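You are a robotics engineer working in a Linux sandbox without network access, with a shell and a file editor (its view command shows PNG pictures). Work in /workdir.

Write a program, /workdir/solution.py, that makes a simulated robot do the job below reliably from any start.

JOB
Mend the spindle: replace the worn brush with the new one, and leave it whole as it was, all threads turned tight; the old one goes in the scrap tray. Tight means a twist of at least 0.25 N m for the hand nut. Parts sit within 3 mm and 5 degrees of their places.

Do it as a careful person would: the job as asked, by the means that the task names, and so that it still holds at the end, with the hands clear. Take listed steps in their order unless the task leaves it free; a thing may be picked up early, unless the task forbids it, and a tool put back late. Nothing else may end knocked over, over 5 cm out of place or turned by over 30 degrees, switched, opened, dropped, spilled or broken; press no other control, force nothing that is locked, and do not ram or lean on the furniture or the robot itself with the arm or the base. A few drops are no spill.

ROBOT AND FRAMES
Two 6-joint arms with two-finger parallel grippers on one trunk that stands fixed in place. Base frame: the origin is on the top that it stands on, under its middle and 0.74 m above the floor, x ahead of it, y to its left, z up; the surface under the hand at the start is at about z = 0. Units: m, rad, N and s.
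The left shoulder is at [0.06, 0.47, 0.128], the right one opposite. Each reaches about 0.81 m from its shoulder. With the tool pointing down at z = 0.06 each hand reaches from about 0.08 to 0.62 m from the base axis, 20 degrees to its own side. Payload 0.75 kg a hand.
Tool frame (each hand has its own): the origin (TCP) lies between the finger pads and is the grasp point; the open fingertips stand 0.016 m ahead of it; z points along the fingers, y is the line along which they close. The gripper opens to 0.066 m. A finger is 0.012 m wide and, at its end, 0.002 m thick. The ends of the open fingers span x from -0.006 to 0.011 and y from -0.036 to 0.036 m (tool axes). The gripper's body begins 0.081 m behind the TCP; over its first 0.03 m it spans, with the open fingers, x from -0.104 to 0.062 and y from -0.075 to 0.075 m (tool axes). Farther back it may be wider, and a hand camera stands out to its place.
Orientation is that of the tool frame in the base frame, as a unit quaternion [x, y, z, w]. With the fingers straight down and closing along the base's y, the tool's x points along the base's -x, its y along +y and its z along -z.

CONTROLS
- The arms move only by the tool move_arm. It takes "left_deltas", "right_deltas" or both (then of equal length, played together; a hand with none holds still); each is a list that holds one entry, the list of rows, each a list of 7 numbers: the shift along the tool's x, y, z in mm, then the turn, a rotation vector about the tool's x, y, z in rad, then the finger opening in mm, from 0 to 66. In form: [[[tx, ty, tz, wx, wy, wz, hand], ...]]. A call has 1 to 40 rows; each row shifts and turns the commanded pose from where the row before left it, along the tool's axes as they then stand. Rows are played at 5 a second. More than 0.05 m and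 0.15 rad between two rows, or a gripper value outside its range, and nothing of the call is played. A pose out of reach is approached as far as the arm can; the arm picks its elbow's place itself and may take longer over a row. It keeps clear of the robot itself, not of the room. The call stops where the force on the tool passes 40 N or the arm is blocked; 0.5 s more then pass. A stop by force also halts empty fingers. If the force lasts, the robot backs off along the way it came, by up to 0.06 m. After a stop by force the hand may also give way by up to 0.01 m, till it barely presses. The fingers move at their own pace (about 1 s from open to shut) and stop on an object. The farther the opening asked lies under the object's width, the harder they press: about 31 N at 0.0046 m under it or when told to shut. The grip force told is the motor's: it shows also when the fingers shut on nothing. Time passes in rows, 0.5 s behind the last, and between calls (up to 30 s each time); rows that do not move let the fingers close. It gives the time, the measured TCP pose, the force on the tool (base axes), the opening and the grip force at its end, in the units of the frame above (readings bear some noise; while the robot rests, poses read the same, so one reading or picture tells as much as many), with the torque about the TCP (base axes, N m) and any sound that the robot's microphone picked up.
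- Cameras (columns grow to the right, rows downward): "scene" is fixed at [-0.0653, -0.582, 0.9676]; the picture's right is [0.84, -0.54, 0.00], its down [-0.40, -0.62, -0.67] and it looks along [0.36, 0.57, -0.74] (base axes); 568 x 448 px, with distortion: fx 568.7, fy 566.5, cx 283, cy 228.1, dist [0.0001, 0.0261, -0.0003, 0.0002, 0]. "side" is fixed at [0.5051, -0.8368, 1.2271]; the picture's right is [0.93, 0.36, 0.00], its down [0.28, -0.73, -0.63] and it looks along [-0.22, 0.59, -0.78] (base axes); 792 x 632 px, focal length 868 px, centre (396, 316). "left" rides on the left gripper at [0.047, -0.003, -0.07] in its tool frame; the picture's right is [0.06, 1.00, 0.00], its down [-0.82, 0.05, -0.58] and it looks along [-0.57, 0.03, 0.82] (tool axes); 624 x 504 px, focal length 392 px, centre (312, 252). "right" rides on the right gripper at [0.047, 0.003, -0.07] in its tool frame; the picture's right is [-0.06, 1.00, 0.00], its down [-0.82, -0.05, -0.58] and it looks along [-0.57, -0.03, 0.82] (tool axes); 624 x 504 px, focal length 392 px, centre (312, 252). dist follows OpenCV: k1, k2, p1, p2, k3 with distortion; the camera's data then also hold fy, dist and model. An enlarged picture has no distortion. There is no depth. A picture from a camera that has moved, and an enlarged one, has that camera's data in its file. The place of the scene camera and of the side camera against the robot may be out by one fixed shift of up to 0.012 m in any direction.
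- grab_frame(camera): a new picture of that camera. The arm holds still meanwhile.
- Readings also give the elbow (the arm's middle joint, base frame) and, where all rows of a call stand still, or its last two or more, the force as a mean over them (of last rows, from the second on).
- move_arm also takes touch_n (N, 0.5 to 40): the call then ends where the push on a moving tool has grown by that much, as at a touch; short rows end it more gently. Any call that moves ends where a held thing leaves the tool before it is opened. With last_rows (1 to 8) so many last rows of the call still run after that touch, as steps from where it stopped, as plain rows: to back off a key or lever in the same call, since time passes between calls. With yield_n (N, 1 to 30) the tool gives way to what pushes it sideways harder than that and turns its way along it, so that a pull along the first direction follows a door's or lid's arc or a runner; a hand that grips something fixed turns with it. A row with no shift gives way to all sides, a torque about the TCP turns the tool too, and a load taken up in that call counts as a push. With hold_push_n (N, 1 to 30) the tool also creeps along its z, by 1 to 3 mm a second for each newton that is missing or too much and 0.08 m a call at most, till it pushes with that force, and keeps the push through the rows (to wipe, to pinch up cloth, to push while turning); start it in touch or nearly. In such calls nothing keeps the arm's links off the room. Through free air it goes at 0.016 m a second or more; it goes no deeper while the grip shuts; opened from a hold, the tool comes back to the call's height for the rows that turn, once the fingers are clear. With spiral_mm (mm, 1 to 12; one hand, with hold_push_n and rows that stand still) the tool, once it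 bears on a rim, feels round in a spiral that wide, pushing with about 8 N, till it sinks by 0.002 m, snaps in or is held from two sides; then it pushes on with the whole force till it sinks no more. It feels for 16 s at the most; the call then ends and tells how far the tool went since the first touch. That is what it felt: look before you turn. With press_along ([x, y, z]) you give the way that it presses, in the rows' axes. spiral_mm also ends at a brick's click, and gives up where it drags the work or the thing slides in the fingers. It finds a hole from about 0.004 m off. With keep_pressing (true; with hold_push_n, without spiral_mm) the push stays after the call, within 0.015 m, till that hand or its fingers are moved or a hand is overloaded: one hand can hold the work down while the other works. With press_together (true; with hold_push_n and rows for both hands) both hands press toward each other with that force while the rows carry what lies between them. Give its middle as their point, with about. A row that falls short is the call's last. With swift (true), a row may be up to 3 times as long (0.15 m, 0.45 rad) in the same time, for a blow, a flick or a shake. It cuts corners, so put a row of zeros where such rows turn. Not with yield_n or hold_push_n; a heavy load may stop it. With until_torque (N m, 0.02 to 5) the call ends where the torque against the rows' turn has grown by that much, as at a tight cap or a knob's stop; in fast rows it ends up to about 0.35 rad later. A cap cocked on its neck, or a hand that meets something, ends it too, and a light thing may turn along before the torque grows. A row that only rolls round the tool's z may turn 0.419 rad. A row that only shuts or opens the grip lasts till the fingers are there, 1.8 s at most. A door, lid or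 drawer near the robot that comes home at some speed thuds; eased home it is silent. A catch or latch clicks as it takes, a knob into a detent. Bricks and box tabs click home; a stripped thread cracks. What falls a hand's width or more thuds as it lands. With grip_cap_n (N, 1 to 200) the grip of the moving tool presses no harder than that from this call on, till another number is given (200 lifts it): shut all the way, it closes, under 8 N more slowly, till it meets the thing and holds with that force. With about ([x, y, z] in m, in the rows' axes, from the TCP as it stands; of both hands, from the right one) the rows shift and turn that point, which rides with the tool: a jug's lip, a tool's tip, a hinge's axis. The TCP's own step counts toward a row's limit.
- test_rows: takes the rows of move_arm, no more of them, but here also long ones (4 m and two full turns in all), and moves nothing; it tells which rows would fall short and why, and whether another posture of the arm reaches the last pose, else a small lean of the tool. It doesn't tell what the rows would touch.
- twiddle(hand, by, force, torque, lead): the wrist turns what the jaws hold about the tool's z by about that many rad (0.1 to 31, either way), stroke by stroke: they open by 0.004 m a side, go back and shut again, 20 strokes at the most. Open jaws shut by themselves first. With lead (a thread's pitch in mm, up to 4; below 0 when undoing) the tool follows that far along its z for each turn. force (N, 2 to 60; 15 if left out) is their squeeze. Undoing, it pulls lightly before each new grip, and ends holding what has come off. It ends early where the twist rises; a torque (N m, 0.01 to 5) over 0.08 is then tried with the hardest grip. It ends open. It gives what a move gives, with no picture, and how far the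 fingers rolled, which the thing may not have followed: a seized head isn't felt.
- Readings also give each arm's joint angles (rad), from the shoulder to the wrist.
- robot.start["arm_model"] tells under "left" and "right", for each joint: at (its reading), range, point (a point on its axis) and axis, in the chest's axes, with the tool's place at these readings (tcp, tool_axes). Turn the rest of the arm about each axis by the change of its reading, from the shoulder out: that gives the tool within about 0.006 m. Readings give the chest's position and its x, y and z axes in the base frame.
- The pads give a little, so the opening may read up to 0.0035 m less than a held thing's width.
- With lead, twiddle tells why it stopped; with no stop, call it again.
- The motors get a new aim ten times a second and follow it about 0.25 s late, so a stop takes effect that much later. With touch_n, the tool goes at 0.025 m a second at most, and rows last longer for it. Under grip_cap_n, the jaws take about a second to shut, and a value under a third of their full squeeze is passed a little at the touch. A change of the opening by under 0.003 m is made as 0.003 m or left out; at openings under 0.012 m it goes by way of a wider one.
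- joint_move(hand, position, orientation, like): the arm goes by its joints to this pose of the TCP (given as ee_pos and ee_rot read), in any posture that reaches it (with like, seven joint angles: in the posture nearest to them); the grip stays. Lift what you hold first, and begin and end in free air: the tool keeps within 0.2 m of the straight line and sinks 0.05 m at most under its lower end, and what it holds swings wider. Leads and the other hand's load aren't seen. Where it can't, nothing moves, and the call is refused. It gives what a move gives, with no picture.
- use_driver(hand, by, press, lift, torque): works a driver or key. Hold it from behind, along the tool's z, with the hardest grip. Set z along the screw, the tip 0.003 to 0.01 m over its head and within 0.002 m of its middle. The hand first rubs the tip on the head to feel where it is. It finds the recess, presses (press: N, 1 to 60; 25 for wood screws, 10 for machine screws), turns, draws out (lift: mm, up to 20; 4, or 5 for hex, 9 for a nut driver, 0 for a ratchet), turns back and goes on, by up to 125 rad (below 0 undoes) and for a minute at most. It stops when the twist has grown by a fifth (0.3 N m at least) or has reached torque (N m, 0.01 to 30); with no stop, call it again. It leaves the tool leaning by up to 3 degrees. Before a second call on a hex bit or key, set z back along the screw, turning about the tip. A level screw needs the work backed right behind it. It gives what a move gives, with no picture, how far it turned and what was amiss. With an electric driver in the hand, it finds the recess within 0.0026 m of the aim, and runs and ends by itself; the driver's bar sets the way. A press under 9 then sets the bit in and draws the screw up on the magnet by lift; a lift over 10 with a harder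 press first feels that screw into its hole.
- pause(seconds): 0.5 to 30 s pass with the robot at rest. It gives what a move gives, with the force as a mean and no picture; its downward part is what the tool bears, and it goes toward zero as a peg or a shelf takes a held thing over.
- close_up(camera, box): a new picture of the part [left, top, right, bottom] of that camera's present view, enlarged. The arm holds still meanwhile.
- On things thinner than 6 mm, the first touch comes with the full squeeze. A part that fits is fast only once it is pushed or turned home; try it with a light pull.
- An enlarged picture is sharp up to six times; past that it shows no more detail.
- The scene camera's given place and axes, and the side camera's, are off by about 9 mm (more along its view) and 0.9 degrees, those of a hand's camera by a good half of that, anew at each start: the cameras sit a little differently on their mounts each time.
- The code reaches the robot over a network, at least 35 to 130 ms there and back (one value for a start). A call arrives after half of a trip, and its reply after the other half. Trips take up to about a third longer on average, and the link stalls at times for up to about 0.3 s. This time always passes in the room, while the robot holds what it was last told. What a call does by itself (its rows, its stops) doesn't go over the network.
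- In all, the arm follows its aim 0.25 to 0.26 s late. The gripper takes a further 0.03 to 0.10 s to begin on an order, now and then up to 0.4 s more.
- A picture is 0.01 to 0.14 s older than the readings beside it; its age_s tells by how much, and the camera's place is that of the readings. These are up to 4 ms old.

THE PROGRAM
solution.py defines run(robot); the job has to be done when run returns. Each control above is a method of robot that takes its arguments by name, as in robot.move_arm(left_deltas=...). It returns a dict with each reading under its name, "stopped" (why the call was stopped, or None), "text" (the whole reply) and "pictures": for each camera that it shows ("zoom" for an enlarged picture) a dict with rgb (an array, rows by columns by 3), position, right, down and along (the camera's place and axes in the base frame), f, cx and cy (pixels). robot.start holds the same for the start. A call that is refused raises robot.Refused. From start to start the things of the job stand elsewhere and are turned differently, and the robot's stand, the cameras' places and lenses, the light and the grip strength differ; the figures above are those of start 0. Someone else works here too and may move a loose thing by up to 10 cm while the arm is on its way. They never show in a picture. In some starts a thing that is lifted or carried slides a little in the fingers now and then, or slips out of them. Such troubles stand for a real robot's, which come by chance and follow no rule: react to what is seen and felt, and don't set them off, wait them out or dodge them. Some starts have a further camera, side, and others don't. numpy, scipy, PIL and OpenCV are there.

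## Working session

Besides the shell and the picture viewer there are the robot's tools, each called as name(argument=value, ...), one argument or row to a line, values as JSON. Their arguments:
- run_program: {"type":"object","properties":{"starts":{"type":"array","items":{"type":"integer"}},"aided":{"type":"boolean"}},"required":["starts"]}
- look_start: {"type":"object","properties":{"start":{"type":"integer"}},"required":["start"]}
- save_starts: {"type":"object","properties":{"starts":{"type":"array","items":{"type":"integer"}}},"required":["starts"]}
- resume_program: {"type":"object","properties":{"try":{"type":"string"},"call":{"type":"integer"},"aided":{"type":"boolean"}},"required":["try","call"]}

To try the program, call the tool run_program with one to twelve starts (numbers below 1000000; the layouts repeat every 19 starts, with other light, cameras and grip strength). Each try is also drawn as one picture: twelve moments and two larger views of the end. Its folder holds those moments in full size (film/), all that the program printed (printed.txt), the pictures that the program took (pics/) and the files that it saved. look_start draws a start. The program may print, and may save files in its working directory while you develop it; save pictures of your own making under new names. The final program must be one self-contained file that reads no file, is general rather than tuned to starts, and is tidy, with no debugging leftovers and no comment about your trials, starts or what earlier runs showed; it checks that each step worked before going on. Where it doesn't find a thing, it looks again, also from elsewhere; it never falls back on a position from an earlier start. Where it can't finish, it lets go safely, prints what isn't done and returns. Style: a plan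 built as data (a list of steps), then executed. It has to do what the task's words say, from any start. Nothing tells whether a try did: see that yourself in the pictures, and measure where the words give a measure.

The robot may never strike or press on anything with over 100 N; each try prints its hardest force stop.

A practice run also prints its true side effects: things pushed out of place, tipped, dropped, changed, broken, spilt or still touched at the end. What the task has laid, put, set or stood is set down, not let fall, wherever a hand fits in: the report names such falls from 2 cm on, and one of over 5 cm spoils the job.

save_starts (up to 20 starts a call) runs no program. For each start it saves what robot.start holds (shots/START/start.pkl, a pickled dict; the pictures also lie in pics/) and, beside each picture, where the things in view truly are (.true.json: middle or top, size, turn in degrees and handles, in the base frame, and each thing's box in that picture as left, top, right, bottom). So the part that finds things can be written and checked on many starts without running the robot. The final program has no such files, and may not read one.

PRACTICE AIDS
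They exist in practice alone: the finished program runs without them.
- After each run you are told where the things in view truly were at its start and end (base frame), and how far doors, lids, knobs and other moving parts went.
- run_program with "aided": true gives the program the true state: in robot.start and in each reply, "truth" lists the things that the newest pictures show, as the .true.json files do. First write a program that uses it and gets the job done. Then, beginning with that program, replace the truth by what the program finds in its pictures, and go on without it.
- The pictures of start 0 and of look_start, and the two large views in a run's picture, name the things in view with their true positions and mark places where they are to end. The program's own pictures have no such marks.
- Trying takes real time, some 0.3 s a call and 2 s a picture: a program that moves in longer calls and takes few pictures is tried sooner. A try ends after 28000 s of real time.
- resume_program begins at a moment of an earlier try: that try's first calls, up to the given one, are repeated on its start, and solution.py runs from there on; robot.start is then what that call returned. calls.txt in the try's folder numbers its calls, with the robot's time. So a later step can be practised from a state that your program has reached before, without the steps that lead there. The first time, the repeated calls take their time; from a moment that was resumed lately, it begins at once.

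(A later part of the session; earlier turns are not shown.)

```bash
        self.grasp_nut(arm, -ROLL + 0.2)
        for _ in range(14):
            self.turn_nut(arm, ROLL - arm.roll)
            if self.nut_rise > 0.75 * THREAD and self.comes_away(arm):
                return
            self.regrip(arm, -ROLL)
        raise Trouble("the hand nut does not come off")

    def start_on_thread(self, name):
        arm = self.hand
        self.carry(arm.spindle, TIP + 0.025)
        self.yaw += ROLL
        self.go(arm, self.carrying(arm.spindle + UP * (TIP + 0.025)))
        self.thread_onto_shaft(SEAT[NUT] + THREAD)
        self.nut_rise = THREAD
        self.turn_nut(arm, -ROLL - arm.roll, push=4, until_torque=0.3)
        if self.comes_away(arm):
            raise Trouble("the thread did not catch")
        self.stack.append(name)

    def tighten(self):
        arm = self.near
        if self.hand is None:
            self.grasp_nut(arm, ROLL - 0.2)
        for _ in range(14):
            if arm.roll < 0.6 - ROLL:
                self.regrip(arm, ROLL)
            near_seat = self.nut_rise < 1.5 * PITCH
            if self.turn_nut(arm, -ROLL - arm.roll, 0.15 if near_seat else 0.41, until_torque=0.2):
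                while arm.roll > -ROLL:
                    arm.play(arm.roll_rows(-0.04) + arm.still(2))
                    if arm.torque[2] > TIGHT:
                        self.nut_rise = 0.0
                        self.let_go()
                        return
        raise Trouble("the hand nut does not get tight")

    # ---- whole steps

    def bring(self, name, put):
        """Take the part from wherever it is, and put it where it has to go."""
        if self.tray is None:
            self.look_for_tray()
        if name not in self.stack and name not in self.loose:
            self.find_again(name)
        if name in self.stack and put is Job.slide_on:
            return
        (self.take_from_spindle if name in self.stack else self.take_from_table)(name)
        put(self, name)

    def finish(self):
        seated = self.is_seated(NUT)
        for arm in self.arms:
            self.stand_back(arm)
        if not seated:
            raise Trouble("the hand nut is not seen in its place")

    def regain(self):
        """After a trouble: lift the hands clear, and lay down what they carry."""
        if self.part in self.stack:
            self.hand = None
        for arm in self.arms:
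            if arm is not self.hand and arm.fingers != OPEN:
                arm.grip(OPEN)
            if arm is self.hand and np.linalg.norm(flat(self.underside - arm.spindle)) < 0.01:
                self.draw_off()
            elif arm.tool.p[2] < CARRY - 0.01:
                self.go(arm, arm.tool.shifted(0.02 * UP), lifted(arm.tool, CARRY + 0.01))
        if self.hand:
            self.lay_aside(self.part)

    def give_up(self):
        self.regain()
        for arm in self.arms:
            self.stand_back(arm)


PLAN = [
    ("find the things", Job.survey),
    *[(f"take off the {name}", Job.bring, name, Job.lay_aside) for name in reversed(UPPER)],
    ("put the worn brush in the scrap tray", Job.bring, WORN, Job.scrap),
    *[(f"put on the {name}", Job.bring, name, Job.slide_on) for name in [NEW, *UPPER[:-1]]],
    ("start the hand nut on its thread", Job.bring, NUT, Job.start_on_thread),
    ("turn the hand nut tight", Job.tighten),
    ("check the spindle and draw the hands back", Job.finish),
]
ATTEMPTS = 6


def attempt(job, what, step, *arguments):
    """Carry out one step, anew if it goes wrong. Tells whether it worked."""
    for count in range(ATTEMPTS):
        try:
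            if count:
                job.regain()
            step(job, *arguments)
            return True
        except (Trouble, job.robot.Refused) as trouble:
            print(f"Trying to {what}: {trouble}.")
    return False


def run(robot):
    job = Job(robot)
    for done, step in enumerate(PLAN):
        if not attempt(job, *step):
            attempt(job, "let go safely", Job.give_up)
            print("Not done: " + "; ".join(what for what, *_ in PLAN[done:]) + ".")
            return
    print("The spindle is mended.")
E
sed -i 's/choice = arm, self.yaw, tilt, after = self.choose_grip/arm, self.yaw, tilt, after = self.choose_grip/' src/e_job.py
python3 - <<'E'
s=open('/workdir/dev/e7.py').read()
s=s.replace("    d['held']=job.held and vars(job.held)\n","    d['held']=job.held and vars(job.held); d['loose']={k:vars(p) for k,p in job.loose.items()}\n")
s=s.replace("    d['held']=d['held'] and Pose(**d['held']);","    d['loose']={k:Pose(**p) for k,p in d['loose'].items()}; d['held']=d['held'] and Pose(**d['held']);")
s+='''
_choose=Job.choose_grip
def w_choose(job,name,pose):
    c=_choose(job,name,pose); log(f'  GRIP {name} up={way_up(pose)} at',np.round(footing(name,pose).p*1000),'axis',pose.axis,'->',c[0].side,'yaw-b %.2f tilt %.0f'%(c[1]-c[0].bearing(pose.p),np.degrees(c[2])),c[3] and round(np.degrees(c[3]))); return c
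Job.choose_grip=w_choose
_identify=identify
def identify(view,solids,guesses,reach,others):
    _depth[0]+=1
    try: fit,like=_identify(view,solids,guesses,reach,others)
    finally: _depth[0]-=1
    note(view,solids,fit,guesses[0],others,'identify like=%.2f up=%.2f'%(like,fit.pose.axis[2])); return fit,like
'''
open('/workdir/dev/e7.py','w').write(s)
E
```

```text
(no output)
```

```bash
cd /workdir && ls -la . src dev tmp | head -120 && wc -l src/*.py && cat dev/mk.sh
```

```text
.:
total 112
drwxr-xr-x  9 agent agent  4096 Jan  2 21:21 .
drwxr-xr-x 22 root  root   4096 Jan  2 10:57 ..
drwxr-xr-x  2 agent agent  4096 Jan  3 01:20 dev
drwxr-xr-x  2 agent agent  4096 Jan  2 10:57 pics
drwxr-xr-x 52 agent agent  4096 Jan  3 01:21 runs
drwxr-xr-x 21 agent agent  4096 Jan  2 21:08 shots
-rw-r--r--  1 agent agent 75128 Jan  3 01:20 solution.py
drwxr-xr-x  2 agent agent  4096 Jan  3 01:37 src
drwxr-xr-x  3 agent agent  4096 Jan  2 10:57 start0
drwxr-xr-x  4 agent agent  4096 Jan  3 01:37 tmp

dev:
total 160
drwxr-xr-x 2 agent agent 4096 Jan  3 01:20 .
drwxr-xr-x 9 agent agent 4096 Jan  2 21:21 ..
-rw-r--r-- 1 agent agent 3288 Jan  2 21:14 base.py
-rw-r--r-- 1 agent agent  815 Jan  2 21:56 cal.py
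-rw-r--r-- 1 agent agent 1239 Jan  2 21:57 cal2.py
-rw-r--r-- 1 agent agent 2074 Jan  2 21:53 dbg.py
-rw-r--r-- 1 agent agent 3471 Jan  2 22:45 dev.py
-rw-r--r-- 1 agent agent  551 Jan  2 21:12 e1.py
-rw-r--r-- 1 agent agent 1119 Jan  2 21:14 e2.py
-rw-r--r-- 1 agent agent 1701 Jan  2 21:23 e3.py
-rw-r--r-- 1 agent agent  869 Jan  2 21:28 e4.py
-rw-r--r-- 1 agent agent 1347 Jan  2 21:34 e5.py
-rw-r--r-- 1 agent agent 2514 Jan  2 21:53 e6.py
-rw-r--r-- 1 agent agent 4262 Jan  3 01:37 e7.py
-rw-r--r-- 1 agent agent  906 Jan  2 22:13 e8.py
-rw-r--r-- 1 agent agent  803 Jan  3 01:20 e9.py
-rw-r--r-- 1 agent agent 5215 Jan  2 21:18 fing0.py
-rw-r--r-- 1 agent agent 6606 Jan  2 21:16 fit0.py
-rw-r--r-- 1 agent agent 2227 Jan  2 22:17 fr.py
-rw-r--r-- 1 agent agent 1011 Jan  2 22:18 g2.py
-rw-r--r-- 1 agent agent 2456 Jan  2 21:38 geom.py
-rw-r--r-- 1 agent agent  927 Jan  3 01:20 ins.py
-rw-r--r-- 1 agent agent 1891 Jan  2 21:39 kin.py
-rw-r--r-- 1 agent agent 1217 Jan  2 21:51 kin2.py
-rw-r--r-- 1 agent agent 1165 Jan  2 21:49 lay.py
-rwxr-xr-x 1 agent agent  192 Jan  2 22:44 lg.sh
-rwxr-xr-x 1 agent agent  137 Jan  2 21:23 mk.sh
-rw-r--r-- 1 agent agent  646 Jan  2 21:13 mont.py
-rw-r--r-- 1 agent agent 1728 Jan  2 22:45 mv.py
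-rw-r--r-- 1 agent agent 1391 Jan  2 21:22 t1.py
-rw-r--r-- 1 agent agent  442 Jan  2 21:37 t2.py
-rw-r--r-- 1 agent agent  783 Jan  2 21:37 t3.py
-rw-r--r-- 1 agent agent  988 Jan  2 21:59 t4.py
-rw-r--r-- 1 agent agent  720 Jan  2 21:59 t5.py
-rw-r--r-- 1 agent agent  576 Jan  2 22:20 t6.py
-rw-r--r-- 1 agent agent  647 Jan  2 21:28 vr.py
-rw-r--r-- 1 agent agent   26 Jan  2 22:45 x1.py

src:
total 92
drwxr-xr-x 2 agent agent  4096 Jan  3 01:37 .
drwxr-xr-x 9 agent agent  4096 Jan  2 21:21 ..
-rw-r--r-- 1 agent agent  1464 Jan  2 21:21 a_head.py
-rw-r--r-- 1 agent agent  5286 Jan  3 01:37 b_model.py
-rw-r--r-- 1 agent agent 20126 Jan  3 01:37 c_vision.py
-rw-r--r-- 1 agent agent 13830 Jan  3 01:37 d_arm.py
-rw-r--r-- 1 agent agent 36384 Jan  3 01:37 e_job.py

tmp:
total 3380
drwxr-xr-x 4 agent agent   4096 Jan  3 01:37 .
drwxr-xr-x 9 agent agent   4096 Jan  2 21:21 ..
-rw-r--r-- 1 agent agent  26063 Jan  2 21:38 007_start11.pkl
-rw-r--r-- 1 agent agent  26063 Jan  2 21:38 007_start14.pkl
-rw-r--r-- 1 agent agent  26063 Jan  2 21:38 007_start17.pkl
-rw-r--r-- 1 agent agent  26063 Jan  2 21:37 007_start3.pkl
-rw-r--r-- 1 agent agent  66294 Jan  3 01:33 a.jpg
-rw-r--r-- 1 agent agent  79756 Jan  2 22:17 a.png
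-rw-r--r-- 1 agent agent 234615 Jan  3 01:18 b.jpg
-rw-r--r-- 1 agent agent  19572 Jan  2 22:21 e_job_old.py
-rw-r--r-- 1 agent agent  71254 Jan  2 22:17 fr.pkl
-rw-r--r-- 1 agent agent 335917 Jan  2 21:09 left0.jpg
-rw-r--r-- 1 agent agent 297552 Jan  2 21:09 left1.jpg
-rw-r--r-- 1 agent agent      6 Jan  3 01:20 resume.txt
-rw-r--r-- 1 agent agent 487494 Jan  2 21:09 scene0.jpg
-rw-r--r-- 1 agent agent 474002 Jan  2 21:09 scene1.jpg
-rw-r--r-- 1 agent agent  29693 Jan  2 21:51 si_11_left.pkl
-rw-r--r-- 1 agent agent  17893 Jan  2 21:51 si_11_right.pkl
-rw-r--r-- 1 agent agent  28513 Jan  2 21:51 si_14_left.pkl
-rw-r--r-- 1 agent agent  17893 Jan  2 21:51 si_14_right.pkl
-rw-r--r-- 1 agent agent  29693 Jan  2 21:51 si_17_left.pkl
-rw-r--r-- 1 agent agent  17893 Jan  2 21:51 si_17_right.pkl
-rw-r--r-- 1 agent agent  28513 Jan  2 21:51 si_3_left.pkl
-rw-r--r-- 1 agent agent  17893 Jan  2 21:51 si_3_right.pkl
-rw-r--r-- 1 agent agent 545423 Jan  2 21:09 side0.jpg
-rw-r--r-- 1 agent agent 481928 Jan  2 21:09 side1.jpg
drwxr-xr-x 2 agent agent   4096 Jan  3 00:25 src_017
drwxr-xr-x 2 agent agent   4096 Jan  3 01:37 src_018
   63 src/a_head.py
  114 src/b_model.py
  398 src/c_vision.py
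  296 src/d_arm.py
  792 src/e_job.py
 1663 total
#!/bin/bash
cd /workdir; cat src/[a-y]_*.py dev/dev.py "$@" > solution.py; python3 -c "import ast;ast.parse(open('solution.py').read())"
```

```bash
cd /workdir && cat src/e_job.py | head -520
```

```text
# ---------------------------------------------------------------- how parts lie and are held

NUT, WORN, NEW = "hand nut", "worn brush", "new brush"
UPPER = ["spacer", "felt disc", "cotton mop", "clamp flange", NUT]
SLANT = np.radians(52)          # the tilt of a hand that grips far below the shaft's tip
LEAN_BACK = SLANT - np.pi / 2   # between these two tilts a held part turns by a quarter
TIP = 180 * MM                  # the height of the shaft's tip
STEP = 161 * MM                 # the height of the step under its thread
CARRY = 232 * MM                # a hand at this height carries any part over the tip
PITCH = 1.75 * MM
THREAD = 6.1 * PITCH            # how far the nut travels on its thread
ROLL = 2.8                      # how far the wrist may turn either way
TIGHT = 0.65                    # N m as read: well over what is asked, whatever the wrist's friction
LEAFLET = 0.27                  # the height of the leaflet
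POST = [Solid(50, 0, 60, GREY), Solid(30, 0, 900, GREY)]
FOOT = [Solid(105, 0, 20, BLACK), Solid(70, 0, 150, BLACK)]

# For each part: the height on it that the fingertips reach down to, and its width there.
HOLDS = {name: (tips * MM, width * MM) for name, tips, width in [
    (NUT, 4, 38), ("clamp flange", 6, 31.4), ("cotton mop", 19.5, 36.2), ("felt disc", 19.5, 36.2),
    ("spacer", 2.5, 38.4), (WORN, 18, 36.2), (NEW, 18, 36.2)]}


def height_of(name):
    return max(s.high for s in SHAPES[name])


def radius_of(name):
    return max(s.radius for s in SHAPES[name])


def middle_of(name):
    """The point on a part's axis at which it is held."""
    return UP * (HOLDS[name][0] + height_of(name)) / 2


def tilt_for(name):
    """Upright, the hand's body would meet the shaft's tip before the fingers reach the low parts."""
    return SLANT if name in (WORN, NEW) else np.radians(42) if name == "spacer" else 0.0


def yaw_of(pose):
    return np.arctan2(pose.R[1, 0], pose.R[0, 0])


def upright(place, yaw=0.0):
    return Pose(place, turn(UP * yaw))


def way_up(pose):
    """1 for a part that stands, 0 for one on its side, -1 for one upside down."""
    return int(pose.axis[2] / 0.7)


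def rests(name):
    """The poses in which a part can lie over the origin."""
    poses = [Pose()]
    if name != "spacer":
        poses += [Pose(UP * height_of(name), turn([np.pi, 0, 0]))]
    if name in (NUT, "spacer"):
        side = Pose(UP * HOLDS[name][1] / 2, turn([0, np.pi / 2, 0])) @ upright(-middle_of(name), np.pi / 8)
        poses += [upright((0, 0, 0), yaw) @ side for yaw in np.arange(16) * np.pi / 8]
    return poses


def footing(name, pose):
    """A frame under a part, from which it is gripped as if it stood upright there."""
    if way_up(pose) == 1:
        return pose
    if way_up(pose) == -1:
        return upright(pose(UP * height_of(name)), yaw_of(pose))
    return upright(pose(middle_of(name)) - UP * HOLDS[name][1] / 2, np.arctan2(pose.axis[1], pose.axis[0]))


def aligned(name, pose, yaw):
    """The heading nearest to yaw at which the fingers close squarely on the part."""
    if way_up(pose) == 0:
        return yaw + (yaw_of(footing(name, pose)) - yaw + np.pi / 2) % np.pi - np.pi / 2
    return yaw + (yaw_of(pose) - yaw) % (np.pi / 4) - np.pi / 8 if name == NUT else yaw


def grip_pose(name, pose, yaw, tilt):
    """The tool's pose for gripping a part that lies at pose."""
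    foot, R = footing(name, pose), aim(yaw, tilt)
    ahead = 4 * MM * np.sign(tilt) if tilt else 0.0 if name == NUT else -2 * MM
    height = HOLDS[name][0] - min((R @ TIP_NEAR)[2], (R @ TIP_FAR)[2])
    return Pose(foot.p, swing(UP, foot.axis)) @ Pose(UP * height - ahead * heading(yaw), R)


def view_pose(place, height, yaw, tilt, back=None):
    """The tool's pose from which its camera has a good view of a thing at place."""
    back = 0.02 + 0.1 * np.sin(tilt) if back is None else back
    return Pose(flat(place) - back * heading(yaw) + UP * height, aim(yaw, tilt))


def lifted(pose, height):
    """The tool's pose at this height over pose. A hand that leans back has to straighten up."""
    R = swing(pose.axis, -UP) @ pose.R if pose.R[2, 0] > 0.4 else pose.R
    return Pose(flat(pose.p) + UP * height, R)


def fit_nut(view, pose, others=()):
    """The nut near pose, whichever way it is turned."""
    fits = [track([view], SHAPES[NUT], pose @ upright((0, 0, 0), yaw), 3, 1, others)
            for yaw in np.radians([0, 15, 30])]
    return max(fits, key=lambda fit: fit.count)


def hindrance(arm, way, relief):
    """How much a way down strains the arm's joints, or takes the hand into the things of the relief."""
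    high = lifted(way[0], max(CARRY, way[0].p[2]))
    try:
        joints = arm.trace([high, *way], 0.05)[len(arm.path(arm.tool, high, 0.05)):]
    except OutOfReach:
        return np.inf
    strain = np.r_[0, 0.35 - np.abs(joints[:, 4]), joints[:, 2] - 2.65, 0.55 - joints[:, 2]].max()
    points = np.vstack([pose(HAND) for pose in way])
    return 10 * strain + np.clip((relief[cell_of(points)] - points[:, 2]) / (2 * MM), 0, 5).sum()


def cheapest(options, extra):
    """Of options = [(cost, choice), ...] the choice whose cost plus extra(choice) is least, or None."""
    least, best = np.inf, None
    for cost, choice in sorted(options, key=lambda option: option[0]):
        if cost >= least:
            break
        total = cost + extra(choice)
        if total < least:
            least, best = total, choice
    return best


# ---------------------------------------------------------------- the job

class Job:
    def __init__(self, robot):
        self.robot = robot
        self.arms = [Arm(robot, "left"), Arm(robot, "right")]
        self.near = self.far = None     # the arms, by how near the spindle is to them
        self.stack = [WORN, *UPPER]     # the parts on the spindle, from the bottom
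        self.loose = {}                 # the poses of the parts that lie about
        self.tray = None                # the middle of the scrap tray
        self.bare, self.white = np.zeros((2, *BENCH.shape[:2]), bool)
        self.hand = self.part = None    # the arm that holds a part, and which part
        self.held = self.width = None   # its pose in the tool's frame, and the fingers' opening on it
        self.yaw = self.tilt = None     # the heading and tilt of the hand at work
        self.last_place = None          # where the part in work was last known to be
        self.slanted = {}               # each arm's heading for slanted work at the spindle
        self.nut_yaw = self.nut_rise = 0.0

    def other(self, arm):
        return self.arms[arm is self.arms[0]]

    def arm_for(self, name):
        return self.far if name in (WORN, NEW) else self.near

    # ---- what stands in the way

    def things(self, arm):
        """The spindle and the loose parts, as solids and poses."""
        return [(stack_shape(self.stack), Pose(arm.spindle)),
                *[(SHAPES[name], pose) for name, pose in self.loose.items()]]

    def leaflet_room(self):
        return clearance(self.white & ~self.bare)

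    def relief(self, things):
        """How high these things, the robot, the tray and the leaflet stand over each cell of the table."""
        heights = LEAFLET * (self.leaflet_room() < 0.01)
        if self.tray is not None:
            rim = np.abs(np.linalg.norm(BENCH - self.tray, axis=-1) - 0.6 * TRAY_SIDE) < 0.02
            heights = np.maximum(heights, TRAY_RIM * rim)
        for solids, pose in [*things, (POST, Pose()), *[(FOOT, Pose(flat(arm.shoulder))) for arm in self.arms]]:
            away = np.linalg.norm(BENCH - flat(pose.p), axis=-1)
            for s in solids:
                heights = np.maximum(heights, (pose.p[2] + s.high) * (away < s.radius + 5 * MM))
        return heights

    # ---- moving about

    def go(self, arm, *goals, **options):
        """A move through free air."""
        stopped = arm.move(*goals, **options)
        self.check_hold(arm)
        if stopped:
            raise Trouble(f"the {arm.side} hand was stopped: {stopped}")

    def travel(self, arm, goal):
        """Up to carrying height, round on the inner side, clear of the leaflet, and to goal."""
        tool = arm.tool
        if np.linalg.norm(flat(goal.p - tool.p)) < 0.02 and tool.p[2] > goal.p[2]:
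            return self.go(arm, goal)
        first, last = (lifted(pose, max(CARRY, pose.p[2])) for pose in (tool, goal))
        start, end = arm.bearing(tool.p), arm.bearing(goal.p)
        if abs(end - start) < 0.2:
            return self.go(arm, first, last, goal)
        inner, room = min(arm.distance(tool.p), arm.distance(goal.p), 0.45), self.leaflet_room()
        while inner > 0.24 and min(room[cell_of(arm.point(b, inner, 0))] for b in np.linspace(start, end, 20)) < 0.1:
            inner -= 0.02
        top = CARRY + 0.015
        self.go(arm, first, Pose(arm.point(start, inner, max(top, min(tool.p[2], goal.p[2]))), first.R),
                Pose(arm.point(end, inner, max(top, goal.p[2])), last.R), last, goal)

    def stand_back(self, arm):
        if arm.distance(arm.tool.p) > 0.25:
            bearing = arm.bearing(arm.tool.p)
            self.travel(arm, Pose(arm.point(bearing, 0.2, 0.33), aim(bearing, 0)))

    def approach(self, arm, place, tilt):
        """The heading for a hand that comes down on a part at place. A slanted hand comes a little
        from the side, so that its wrist stays bent, and where nothing is in its way."""
        bearing = arm.bearing(place)
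        if not tilt:
            return bearing
        at_spindle = np.linalg.norm(flat(place - arm.spindle)) < 0.03
        if at_spindle and arm in self.slanted:
            return self.slanted[arm]
        relief = self.relief([] if at_spindle else self.things(arm))
        yaw = cheapest([(abs(offset - 0.05), bearing + offset) for offset in np.arange(-8, 9) * 0.15],
                       lambda yaw: hindrance(arm, [Pose(place + 0.03 * UP, aim(yaw, tilt))], relief))
        if yaw is None:
            raise OutOfReach(f"the {arm.side} hand can't reach {np.round(place, 2)}")
        if at_spindle:
            self.slanted[arm] = yaw
        return yaw

    def face_spindle(self, arm, height, tilt, back=None):
        """Put the hand where its camera has a good view of the spindle."""
        lowest = arm.spindle + UP * SEAT["spacer" if arm is self.near else WORN]
        self.yaw = self.approach(arm, lowest, tilt if tilt > 0.5 else 0.0)
        self.travel(arm, view_pose(arm.spindle, height, self.yaw, tilt, back))

    def look_down(self, arm, place):
        """Put the hand where its camera sees place from high above, past the fingers."""
        bearing, distance = arm.bearing(place), arm.distance(place)
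        reach = np.clip(distance - 0.1, 0.2, 0.45)
        tilt = max(-0.3, np.arctan2(distance - reach + 0.047, 0.35 - place[2]) - 0.4)
        self.travel(arm, Pose(arm.point(bearing, reach, 0.3), aim(bearing, tilt)))

    # ---- finding things

    def overlook(self, arm, bearing, tilt):
        """A wide view from the drawn-in hand. It adds to the map of where the table is bare, and
        where something white, like the leaflet, stands."""
        self.travel(arm, Pose(arm.point(bearing, 0.2, 0.33), aim(bearing, tilt)))
        view = arm.look()
        if arm.spindle_sightings:
            tone, shown = bench_tones(view)
            self.bare |= shown & is_bare(tone)
            self.white |= shown & is_white(tone)
        return view

    def wide_views(self, arm, place=(0.3, 0.0, 0.0)):
        """Views of the table, toward place first, each from somewhere else."""
        middle, inward = arm.bearing(np.array(place)), -np.sign(arm.shoulder[1])
        for offset, tilt in [(0, 0), (-0.5, -0.2), (0.5, -0.2), (0, -0.3), (-1, 0), (1, 0), (0, 0.3), (-1.6, -0.2)]:
            if abs(middle + inward * offset) < 2:
                try:
                    yield self.overlook(arm, middle + inward * offset, tilt)
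                except OutOfReach:
                    continue

    def survey(self):
        """Find the spindle and let both arms learn their errors on it; find the other things."""
        solids = stack_shape(self.stack)
        for views in zip(*(self.wide_views(arm) for arm in self.arms)):
            for arm, view in zip(self.arms, views):
                found = candidates(view, solids)
                if not arm.spindle_sightings and found and found[0][0] > 0.6:
                    arm.spindle = found[0][1]
            known = [arm.spindle for arm in self.arms if arm.spindle is not None]
            if known:
                break
        else:
            raise Trouble("the spindle was not found")
        self.near, self.far = sorted(self.arms, key=lambda arm: arm.distance(known[0]))
        for arm in self.arms:
            arm.spindle = known[0] if arm.spindle is None else arm.spindle
        self.study(self.far, [(0.3, 0.3, 0.25), (0.2, SLANT, 0.13), (0.12, SLANT, 0.11), (0.215, SLANT, 0.07)])
        if NEW not in self.loose and not self.search(NEW, self.far, (0.3, 0.0, 0.0)):
            raise Trouble("the new brush was not found")
        self.look_for_tray()
        self.stand_back(self.far)
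        slant = tilt_for("spacer")
        self.study(self.near, [(0.29, 0, 0.06), (0.2, slant, 0.1), (0.14, slant, 0.11)])
        for bearing in np.sign(self.near.shoulder[1]) * np.array([-0.4, 0.1, 0.6, 1.1]):
            self.overlook(self.near, bearing, -0.2)

    def study(self, arm, stations):
        for station in stations:
            self.face_spindle(arm, *station)
            self.see_spindle(arm)
        if len(arm.spindle_sightings) < 2:
            raise Trouble(f"the {arm.side} hand can't make out the spindle")

    def see_spindle(self, arm, names=None):
        """Look at the spindle from where the hand is. Gives the view, and the fit or None."""
        names = self.stack if names is None else names
        reach = (0.05, 0.02, 0.01, 0.005)[min(3, len(arm.spindle_sightings))]
        middle = SEAT[names[-1]] if names else 40 * MM
        guess = upright(arm.spindle, self.nut_yaw)
        view = arm.look(guess(UP * middle), 0.07 + reach)
        fit = locate(view, stack_shape(names), guess, reach)
        if not fit.good() or fit.pose.axis[2] < 0.98 or np.linalg.norm(fit.pose.p - guess.p) > reach + 0.015:
            return view, None
        arm.spindle_sightings.append(Sighting(arm, fit, middle))
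        arm.learn()
        return view, fit

    def is_seated(self, name):
        """Whether this part sits in its place on the spindle, on top of those before it."""
        arm, tilt = self.arm_for(name), tilt_for(name)
        below = [n for n in self.stack if n != name]
        self.stand_back(self.other(arm))
        self.face_spindle(arm, SEAT[name] + 0.075 if tilt else CARRY, tilt)
        view, fit = self.see_spindle(arm, below + [name])
        base = fit.pose if fit else Pose(arm.shaft())
        seat, others = base.raised(SEAT[name]), [(stack_shape(below), base)]
        part = fit_nut(view, seat, others) if name == NUT else track([view], SHAPES[name], seat, 3, 1, others, 1.5)
        return part.good(0.55) and np.linalg.norm(part.pose.p - arm.shaft() - UP * SEAT[name]) < 4 * MM

    def see_tray(self, place):
        """Measure where the tray stands, from above place."""
        self.look_down(self.far, place)
        middle, share = find_tray([self.far.look()])
        self.tray = middle if share > 0.35 else None

    def look_for_tray(self):
        for view in self.wide_views(self.far):
            place, share = find_tray([view])
            if share > 0.25:
                self.see_tray(place)
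                if self.tray is not None:
                    return
        raise Trouble("the scrap tray was not found")

    def is_scrapped(self, place):
        """Whether the worn brush lies in the tray, near place."""
        self.see_tray(place)
        fit = locate(self.far.look(place, 0.12), SHAPES[WORN], Pose(place), 0.04, floor=YELLOW)
        return (self.tray is not None and fit.good()
                and np.linalg.norm(fit.pose.p - self.tray - UP * TRAY_FLOOR) < 0.04)

    def see_loose(self, arm, name, place, reach, expected=None):
        """Look for a part within reach of place, however it lies. Gives its pose or None."""
        view = arm.look(place + UP * height_of(name) / 2, radius_of(name) + 0.01 + reach)
        fit = expected and locate(view, SHAPES[name], expected, reach, floor=TABLE)
        if not fit or not fit.good(0.7):
            guesses = [rest.shifted(place) for rest in rests(name)]
            fit, likeness = identify(view, SHAPES[name], guesses, reach, self.things(arm))
            if likeness < 0.6:
                return None
        if name == NUT and way_up(fit.pose):
            fit = fit_nut(view, fit.pose)
        pose = fit.pose
        if not fit.good(0.55) or footing(name, pose).p[2] < place[2] - 0.025:
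            return None
        if pose.axis[2] > 0.997 and abs(pose.p[2]) < 0.012:
            arm.table_sightings.append(Sighting(arm, fit, height_of(name)))
            arm.learn()
            pose = upright(arm.table_sightings[-1].place(arm.errors), yaw_of(pose))
        return pose

    def search(self, name, arm, toward):
        """Check the places where the part seems to lie, in one view after another."""
        self.stand_back(self.other(arm))
        checked = []
        for view in self.wide_views(arm, toward):
            for score, place in candidates(view, SHAPES[name]):
                taken = paint(view, view.project(place + UP * height_of(name) / 2)[None], self.things(arm))[2][0] >= 0
                if (score < 0.5 or taken or self.leaflet_room()[cell_of(place)] < 0.01 or arm.distance(place) > 0.8
                        or any(np.linalg.norm(place - spot) < 0.03 for spot in checked)):
                    continue
                checked.append(place)
                self.look_down(arm, place)
                pose = self.see_loose(arm, name, place, 0.04)
                if pose:
                    self.loose[name] = pose
                    return True
        return False

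    def search_spindle(self, name):
        """Whether a part that was lost there has slid home, hangs on the shaft or lies on the others."""
        arm = self.arm_for(name)
        if self.is_seated(name):
            self.stack.append(name)
            return True
        self.look_down(arm, arm.spindle + UP * SEAT[name])
        pose = (self.see_loose(arm, name, arm.spindle + UP * max(STEP, SEAT[name]), 0.02)
                or self.see_loose(arm, name, arm.spindle + UP * SEAT[name], 0.05))
        if pose is None:
            return False
        rise = pose.p[2] - SEAT[name]
        on_shaft = way_up(pose) == 1 and np.linalg.norm(flat(pose.p - arm.shaft())) < 6 * MM
        if on_shaft and rise < (THREAD if name == NUT else 0) + 4 * MM:
            self.stack.append(name)
            self.nut_rise = np.clip(rise, 0, THREAD)
        else:
            self.loose[name] = pose
        return True

    def find_again(self, name):
        own = self.arm_for(name)
        if np.linalg.norm(flat(self.last_place - own.spindle)) < 0.1 and self.search_spindle(name):
            return
        if not any(self.search(name, arm, self.last_place) for arm in (own, self.other(own))):
            raise Trouble(f"the {name} was not found")

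    def free_spot(self, arm, name, roomy):
        """A place on the bare table, out of the way, where this arm can lay the part down and
        its own arm can take it again. A slanted hand needs a roomy one."""
        own = self.arm_for(name)
        offsets = BENCH - flat(own.shoulder)
        distance, bearing = np.linalg.norm(offsets, axis=-1), np.arctan2(offsets[..., 1], offsets[..., 0])
        room = np.min([clearance(~self.bare) - radius_of(name) - 0.05, self.leaflet_room() - 0.14,
                       np.linalg.norm(BENCH - arm.spindle, axis=-1) - 0.21,
                       distance - (0.32 if roomy else 0.24), 0.5 - distance,
                       0.55 + 0.15 * np.sin(self.tilt) - np.linalg.norm(BENCH - flat(arm.shoulder), axis=-1)], 0)
        for other, pose in self.loose.items():
            apart = max(radius_of(name) + radius_of(other) + 0.035, 0.15 if roomy else 0.1)
            room = np.minimum(room, np.linalg.norm(BENCH - flat(pose.p), axis=-1) - apart)
        cost = np.abs(bearing - own.bearing(own.spindle)) + 4 * distance - 100 * np.minimum(room, 0)
        best = np.unravel_index(cost.argmin(), cost.shape)
        if room[best] < -0.05:
            raise Trouble(f"there is no room on the table for the {name}")
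        return BENCH[best]

    # ---- holding things

    def check_hold(self, arm):
        if arm is self.hand:
            self.last_place = self.underside
            if arm.opening < self.width - 6 * MM:
                self.hand = None
                raise Trouble(f"the {self.part} slipped out of the fingers")

    def grasp(self, arm, name, pose, tilt):
        """Close the fingers on the part that lies at pose."""
        self.yaw = aligned(name, pose, self.yaw)
        goal = grip_pose(name, pose, self.yaw, tilt)
        arm.fingers = OPEN
        self.go(arm, goal.shifted(0.025 * UP - 0.04 * np.sin(tilt) * heading(self.yaw)), goal.shifted(0.025 * UP))
        self.go(arm, goal.shifted(0.01 * UP))
        self.go(arm, goal.shifted(0.002 * UP))
        arm.settle(goal, 1.5 * MM, 2)
        self.close_on(arm, name, pose, tilt)

    def close_on(self, arm, name, pose, tilt):
        arm.grip(0)
        if abs(arm.opening - HOLDS[name][1]) > 4 * MM:
            arm.grip(OPEN)
            raise Trouble(f"the fingers did not close on the {name}")
        self.hand, self.part, self.tilt, self.width = arm, name, tilt, arm.opening
        self.held = arm.tool.inv @ pose
        self.held.p[1] -= self.held(middle_of(name))[1]

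    def see_held(self):
        """Measure how the part sits in the fingers."""
        arm, name = self.hand, self.part
        guess = arm.tool @ self.held
        view = arm.look(guess(UP * height_of(name)), radius_of(name) + 0.01)
        fit = locate(view, SHAPES[name], guess, 4 * MM)
        if fit.good(0.55) and np.linalg.norm(fit.pose.p - guess.p) < 0.02:
            self.held = arm.tool.inv @ fit.pose

    def carrying(self, place):
        """The tool's pose that has the held part level, with its underside at place."""
        R = aim(self.yaw, self.tilt)
        R = swing(footing(self.part, Pose(R=R) @ self.held).axis, UP) @ R
        return Pose(place - footing(self.part, Pose(R=R) @ self.held).p, R)

    @property
    def underside(self):
        return footing(self.part, self.hand.tool @ self.held).p

    def carry(self, place, above, slant=None):
        """Carry the held part to this height above place, heading as suits a hand with this slant."""
        self.yaw = self.approach(self.hand, place, slant or self.tilt)
        self.travel(self.hand, self.carrying(place + above * UP))

    def let_go(self):
        arm, self.hand = self.hand, None
        arm.grip(OPEN)
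        self.go(arm, arm.tool.shifted(0.025 * UP))

    def lower_onto(self, place, slack):
        """Set the held part down at place, by feel. Tells whether it came to rest there."""
        self.go(self.hand, self.carrying(place + 0.015 * UP))
        self.bear_down(4, place[2])
        return abs(self.underside[2] - place[2]) < slack

    def bear_down(self, force, height):
        """Let the held part sink, down to about this height, till something bears it."""
        arm = self.hand
        for _ in range(12):
            before = self.underside[2]
            arm.press(force, arm.still(int(np.clip((before - height) / (2.5 * MM), 5, 20))))
            self.check_hold(arm)
            if before - self.underside[2] < 1.5 * MM or self.underside[2] < height - 0.015:
                return

    # ---- taking parts

    def take_from_spindle(self, name):
        arm = self.arm_for(name)
        if name == NUT:
            self.unscrew(arm)
        elif self.is_seated(name):
            self.grasp(arm, name, upright(arm.shaft() + UP * SEAT[name]), tilt_for(name))
        else:
            raise Trouble(f"the {name} can't be made out on the spindle")
        self.stack.remove(name)
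        self.draw_off()
        self.see_held()

    def draw_off(self):
        """Lift the held part along the shaft till it is clear of the tip."""
        for _ in range(6):
```

```bash
cd /workdir && sed -n 520,800p src/e_job.py
```

```text
        for _ in range(6):
            self.go(self.hand, self.carrying(flat(self.hand.shaft()) + UP * (TIP + 0.016)), stride=0.012)
            if self.underside[2] > TIP + 0.008:
                return
        raise Trouble(f"the {self.part} does not come off the shaft")

    def choose_grip(self, name, pose):
        """How to take a part that lies at pose: the arm, its heading and its tilt. Where that is not the
        grip that the work needs, also the tilt at which to lay it down again, else None."""
        own, place, options = self.arm_for(name), footing(name, pose).p, []
        for arm in self.arms:
            bearing = arm.bearing(place)
            for yaw in {round(aligned(name, pose, bearing + k * 0.15), 4) for k in range(-16, 17)}:
                for tilt in {tilt_for(name), 0.0, SLANT, LEAN_BACK}:
                    cost, after = 4 if arm is own else 8, tilt
                    if way_up(pose) == 1 and tilt == tilt_for(name) and arm is own:
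                        cost, after = 0, None
                    elif way_up(pose) < 1 and tilt in (SLANT, LEAN_BACK):
                        if way_up(pose) == -1 or tilt * heading(yaw) @ pose.axis < 0:
                            cost, after = cost - 4, SLANT + LEAN_BACK - tilt
                    options.append((cost + abs(yaw - bearing - 0.05), (arm, yaw, tilt, after)))
        reliefs = {arm: self.relief(self.things(arm)) for arm in self.arms}

        def extra(choice):
            arm, yaw, tilt, _ = choice
            way = [view_pose(place, place[2] + 0.1, yaw, tilt), grip_pose(name, pose, yaw, tilt)]
            return hindrance(arm, way, reliefs[arm])

        choice = cheapest(options, extra)
        if choice is None or way_up(pose) < 1 and name not in (NUT, "spacer"):
            raise Trouble(f"the {name} lies where the hands can't get hold of it")
        return choice

    def take_from_table(self, name):
        """Take a loose part. One that lies awkwardly is first moved, and turned upright."""
        for _ in range(6):
            expected = self.loose.pop(name)
            place = self.last_place = footing(name, expected).p
            arm, self.yaw, tilt, after = self.choose_grip(name, expected)
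            self.stand_back(self.other(arm))
            self.travel(arm, view_pose(place, place[2] + 0.1, self.yaw, tilt))
            pose = self.see_loose(arm, name, place, 0.02, expected)
            if pose is None:
                raise Trouble(f"the {name} is not where it lay")
            if pose.axis @ expected.axis < 0.9:
                self.loose[name] = pose
                continue
            self.grasp(arm, name, pose, tilt)
            self.go(arm, arm.tool.shifted(0.04 * UP))
            if after is None:
                return
            self.tilt = after
            self.lay_aside(name)
        raise Trouble(f"the {name} can't be brought upright")

    # ---- putting parts

    def lay_aside(self, name):
        arm = self.hand
        lying = way_up(Pose(R=aim(0, self.tilt)) @ self.held) < 1
        place = self.free_spot(arm, name, lying or self.tilt or tilt_for(name))
        self.carry(place, 0.04, SLANT if lying else None)
        if not self.lower_onto(place, 0.015):
            self.bare &= np.linalg.norm(BENCH - place, axis=-1) > 0.03
            raise Trouble(f"the {name} did not come to rest on the table")
        self.loose[name] = (arm.tool @ self.held).shifted(-UP * self.underside[2])
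        self.let_go()

    def scrap(self, name):
        place = self.tray + UP * TRAY_FLOOR
        self.carry(place, 0.06)
        if not self.lower_onto(place, 0.012):
            self.tray = None
            raise Trouble(f"the {name} did not come to rest in the tray")
        self.let_go()
        if not self.is_scrapped(place):
            raise Trouble(f"the {name} is not seen in the tray")

    def slide_on(self, name):
        self.carry(self.hand.spindle, TIP + 0.025)
        self.thread_onto_shaft(SEAT[name])
        self.let_go()
        if not self.is_seated(name):
            raise Trouble(f"the {name} is not seen in its place")
        self.stack.append(name)

    def enters(self, ahead, left):
        """Lower the held part over the shaft's tip, this far (mm) off its middle. Tells whether the tip went in."""
        target = flat(self.hand.shaft()) + turn(UP * self.yaw) @ [ahead, left, 0] * MM
        for above in (13, 9, 5, 2, -8):
            height = max(min(TIP + above * MM, self.underside[2] - 2 * MM), TIP - 8 * MM)
            self.go(self.hand, self.carrying(target + UP * height))
            if self.underside[2] < TIP - 3.5 * MM:
                return True
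        self.draw_off()
        self.see_held()
        return False

    def thread_onto_shaft(self, seat):
        """Find the shaft's tip with the held part's hole, and let it sink to the height seat.
        Where it catches on the step under the thread, feel round."""
        arm = self.hand
        self.see_held()
        if not any(self.enters(*offset) for offset in [(0, 0), (-1.5, 0), (1.5, 0), (-3, 0), (3, 0), (0, 2), (0, -2)]):
            raise Trouble(f"the {self.part} does not go onto the shaft")
        for _ in range(4):
            self.bear_down(5, seat)
            if self.underside[2] < seat + 3 * MM:
                return
            arm.press(8, arm.still(3), spiral_mm=3)
            self.check_hold(arm)
        raise Trouble(f"the {self.part} did not slide home")

    # ---- the nut

    def grasp_nut(self, arm, roll):
        """Grip the nut on its thread, with the wrist turned to about this roll."""
        self.stand_back(self.other(arm))
        self.face_spindle(arm, CARRY, 0.0)
        for share in (0.5, 1):
            self.yaw = arm.bearing(arm.spindle) + share * roll
            self.go(arm, Pose(arm.spindle + UP * CARRY, aim(self.yaw, 0)))
            view, fit = self.see_spindle(arm)
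        nut = fit_nut(view, (fit.pose if fit else Pose(arm.shaft())).raised(SEAT[NUT] + self.nut_rise))
        if not nut.good():
            raise Trouble("the hand nut can't be made out on the spindle")
        self.nut_yaw = yaw_of(nut.pose)
        self.grasp(arm, NUT, self.nut_pose(arm), 0.0)

    def nut_pose(self, arm):
        return upright(arm.shaft() + UP * (SEAT[NUT] + self.nut_rise), self.nut_yaw)

    def turn_nut(self, arm, angle, step=0.41, push=None, **options):
        """Turn the held nut, following its thread. Gives the reason if the turn was stopped."""
        before = arm.roll
        rows = arm.roll_rows(angle, step, PITCH * angle / (2 * np.pi))
        stopped = arm.press(push, rows, **options) if push else arm.play(rows, **options)
        self.nut_rise = np.clip(self.nut_rise + PITCH * (arm.roll - before) / (2 * np.pi), 0, THREAD)
        self.nut_yaw += arm.roll - before
        self.yaw = arm.bearing(arm.spindle) + arm.roll
        return stopped

    def regrip(self, arm, roll):
        """Let go of the nut, turn back by whole flats to near this roll, and grip it again."""
        angle = np.trunc((roll - arm.roll) / (np.pi / 4)) * np.pi / 4
        self.yaw = yaw_of(Pose(R=arm.tool.R @ DOWNWARD)) + angle
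        arm.grip(52)
        arm.play(arm.roll_rows(angle))
        arm.settle(grip_pose(NUT, self.nut_pose(arm), self.yaw, 0.0), 1.2 * MM, 2)
        self.close_on(arm, NUT, self.nut_pose(arm), 0.0)

    def comes_away(self, arm):
        """Pull lightly on the held nut; it stays where it was if the thread holds it."""
        start = arm.tool.p[2]
        for pulls in (1, 2):
            arm.play([[0, 0, -5, 0, 0, 0, 0]] * 2)
            self.check_hold(arm)
            if arm.tool.p[2] - start < (2.5 * MM, 9 * MM)[pulls - 1]:
                arm.play([[0, 0, 4.5 * pulls, 0, 0, 0, 0]] * 2)
                return False
        return True

    def unscrew(self, arm):
        self.grasp_nut(arm, -ROLL + 0.2)
        for _ in range(14):
            self.turn_nut(arm, ROLL - arm.roll)
            if self.nut_rise > 0.75 * THREAD and self.comes_away(arm):
                return
            self.regrip(arm, -ROLL)
        raise Trouble("the hand nut does not come off")

    def start_on_thread(self, name):
        arm = self.hand
        self.carry(arm.spindle, TIP + 0.025)
        self.yaw += ROLL
        self.go(arm, self.carrying(arm.spindle + UP * (TIP + 0.025)))
        self.thread_onto_shaft(SEAT[NUT] + THREAD)
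        self.nut_rise = THREAD
        self.turn_nut(arm, -ROLL - arm.roll, push=4, until_torque=0.3)
        if self.comes_away(arm):
            raise Trouble("the thread did not catch")
        self.stack.append(name)

    def tighten(self):
        arm = self.near
        if self.hand is None:
            self.grasp_nut(arm, ROLL - 0.2)
        for _ in range(14):
            if arm.roll < 0.6 - ROLL:
                self.regrip(arm, ROLL)
            near_seat = self.nut_rise < 1.5 * PITCH
            if self.turn_nut(arm, -ROLL - arm.roll, 0.15 if near_seat else 0.41, until_torque=0.2):
                while arm.roll > -ROLL:
                    arm.play(arm.roll_rows(-0.04) + arm.still(2))
                    if arm.torque[2] > TIGHT:
                        self.nut_rise = 0.0
                        self.let_go()
                        return
        raise Trouble("the hand nut does not get tight")

    # ---- whole steps

    def bring(self, name, put):
        """Take the part from wherever it is, and put it where it has to go."""
        if self.tray is None:
            self.look_for_tray()
        if name not in self.stack and name not in self.loose:
            self.find_again(name)
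        if name in self.stack and put is Job.slide_on:
            return
        (self.take_from_spindle if name in self.stack else self.take_from_table)(name)
        put(self, name)

    def finish(self):
        seated = self.is_seated(NUT)
        for arm in self.arms:
            self.stand_back(arm)
        if not seated:
            raise Trouble("the hand nut is not seen in its place")

    def regain(self):
        """After a trouble: lift the hands clear, and lay down what they carry."""
        if self.part in self.stack:
            self.hand = None
        for arm in self.arms:
            if arm is not self.hand and arm.fingers != OPEN:
                arm.grip(OPEN)
            if arm is self.hand and np.linalg.norm(flat(self.underside - arm.spindle)) < 0.01:
                self.draw_off()
            elif arm.tool.p[2] < CARRY - 0.01:
                self.go(arm, arm.tool.shifted(0.02 * UP), lifted(arm.tool, CARRY + 0.01))
        if self.hand:
            self.lay_aside(self.part)

    def give_up(self):
        self.regain()
        for arm in self.arms:
            self.stand_back(arm)


PLAN = [
    ("find the things", Job.survey),
    *[(f"take off the {name}", Job.bring, name, Job.lay_aside) for name in reversed(UPPER)],
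    ("put the worn brush in the scrap tray", Job.bring, WORN, Job.scrap),
    *[(f"put on the {name}", Job.bring, name, Job.slide_on) for name in [NEW, *UPPER[:-1]]],
    ("start the hand nut on its thread", Job.bring, NUT, Job.start_on_thread),
    ("turn the hand nut tight", Job.tighten),
    ("check the spindle and draw the hands back", Job.finish),
]
ATTEMPTS = 6


def attempt(job, what, step, *arguments):
    """Carry out one step, anew if it goes wrong. Tells whether it worked."""
    for count in range(ATTEMPTS):
        try:
            if count:
                job.regain()
            step(job, *arguments)
            return True
        except (Trouble, job.robot.Refused) as trouble:
            print(f"Trying to {what}: {trouble}.")
    return False


def run(robot):
    job = Job(robot)
    for done, step in enumerate(PLAN):
        if not attempt(job, *step):
            attempt(job, "let go safely", Job.give_up)
            print("Not done: " + "; ".join(what for what, *_ in PLAN[done:]) + ".")
            return
    print("The spindle is mended.")
```

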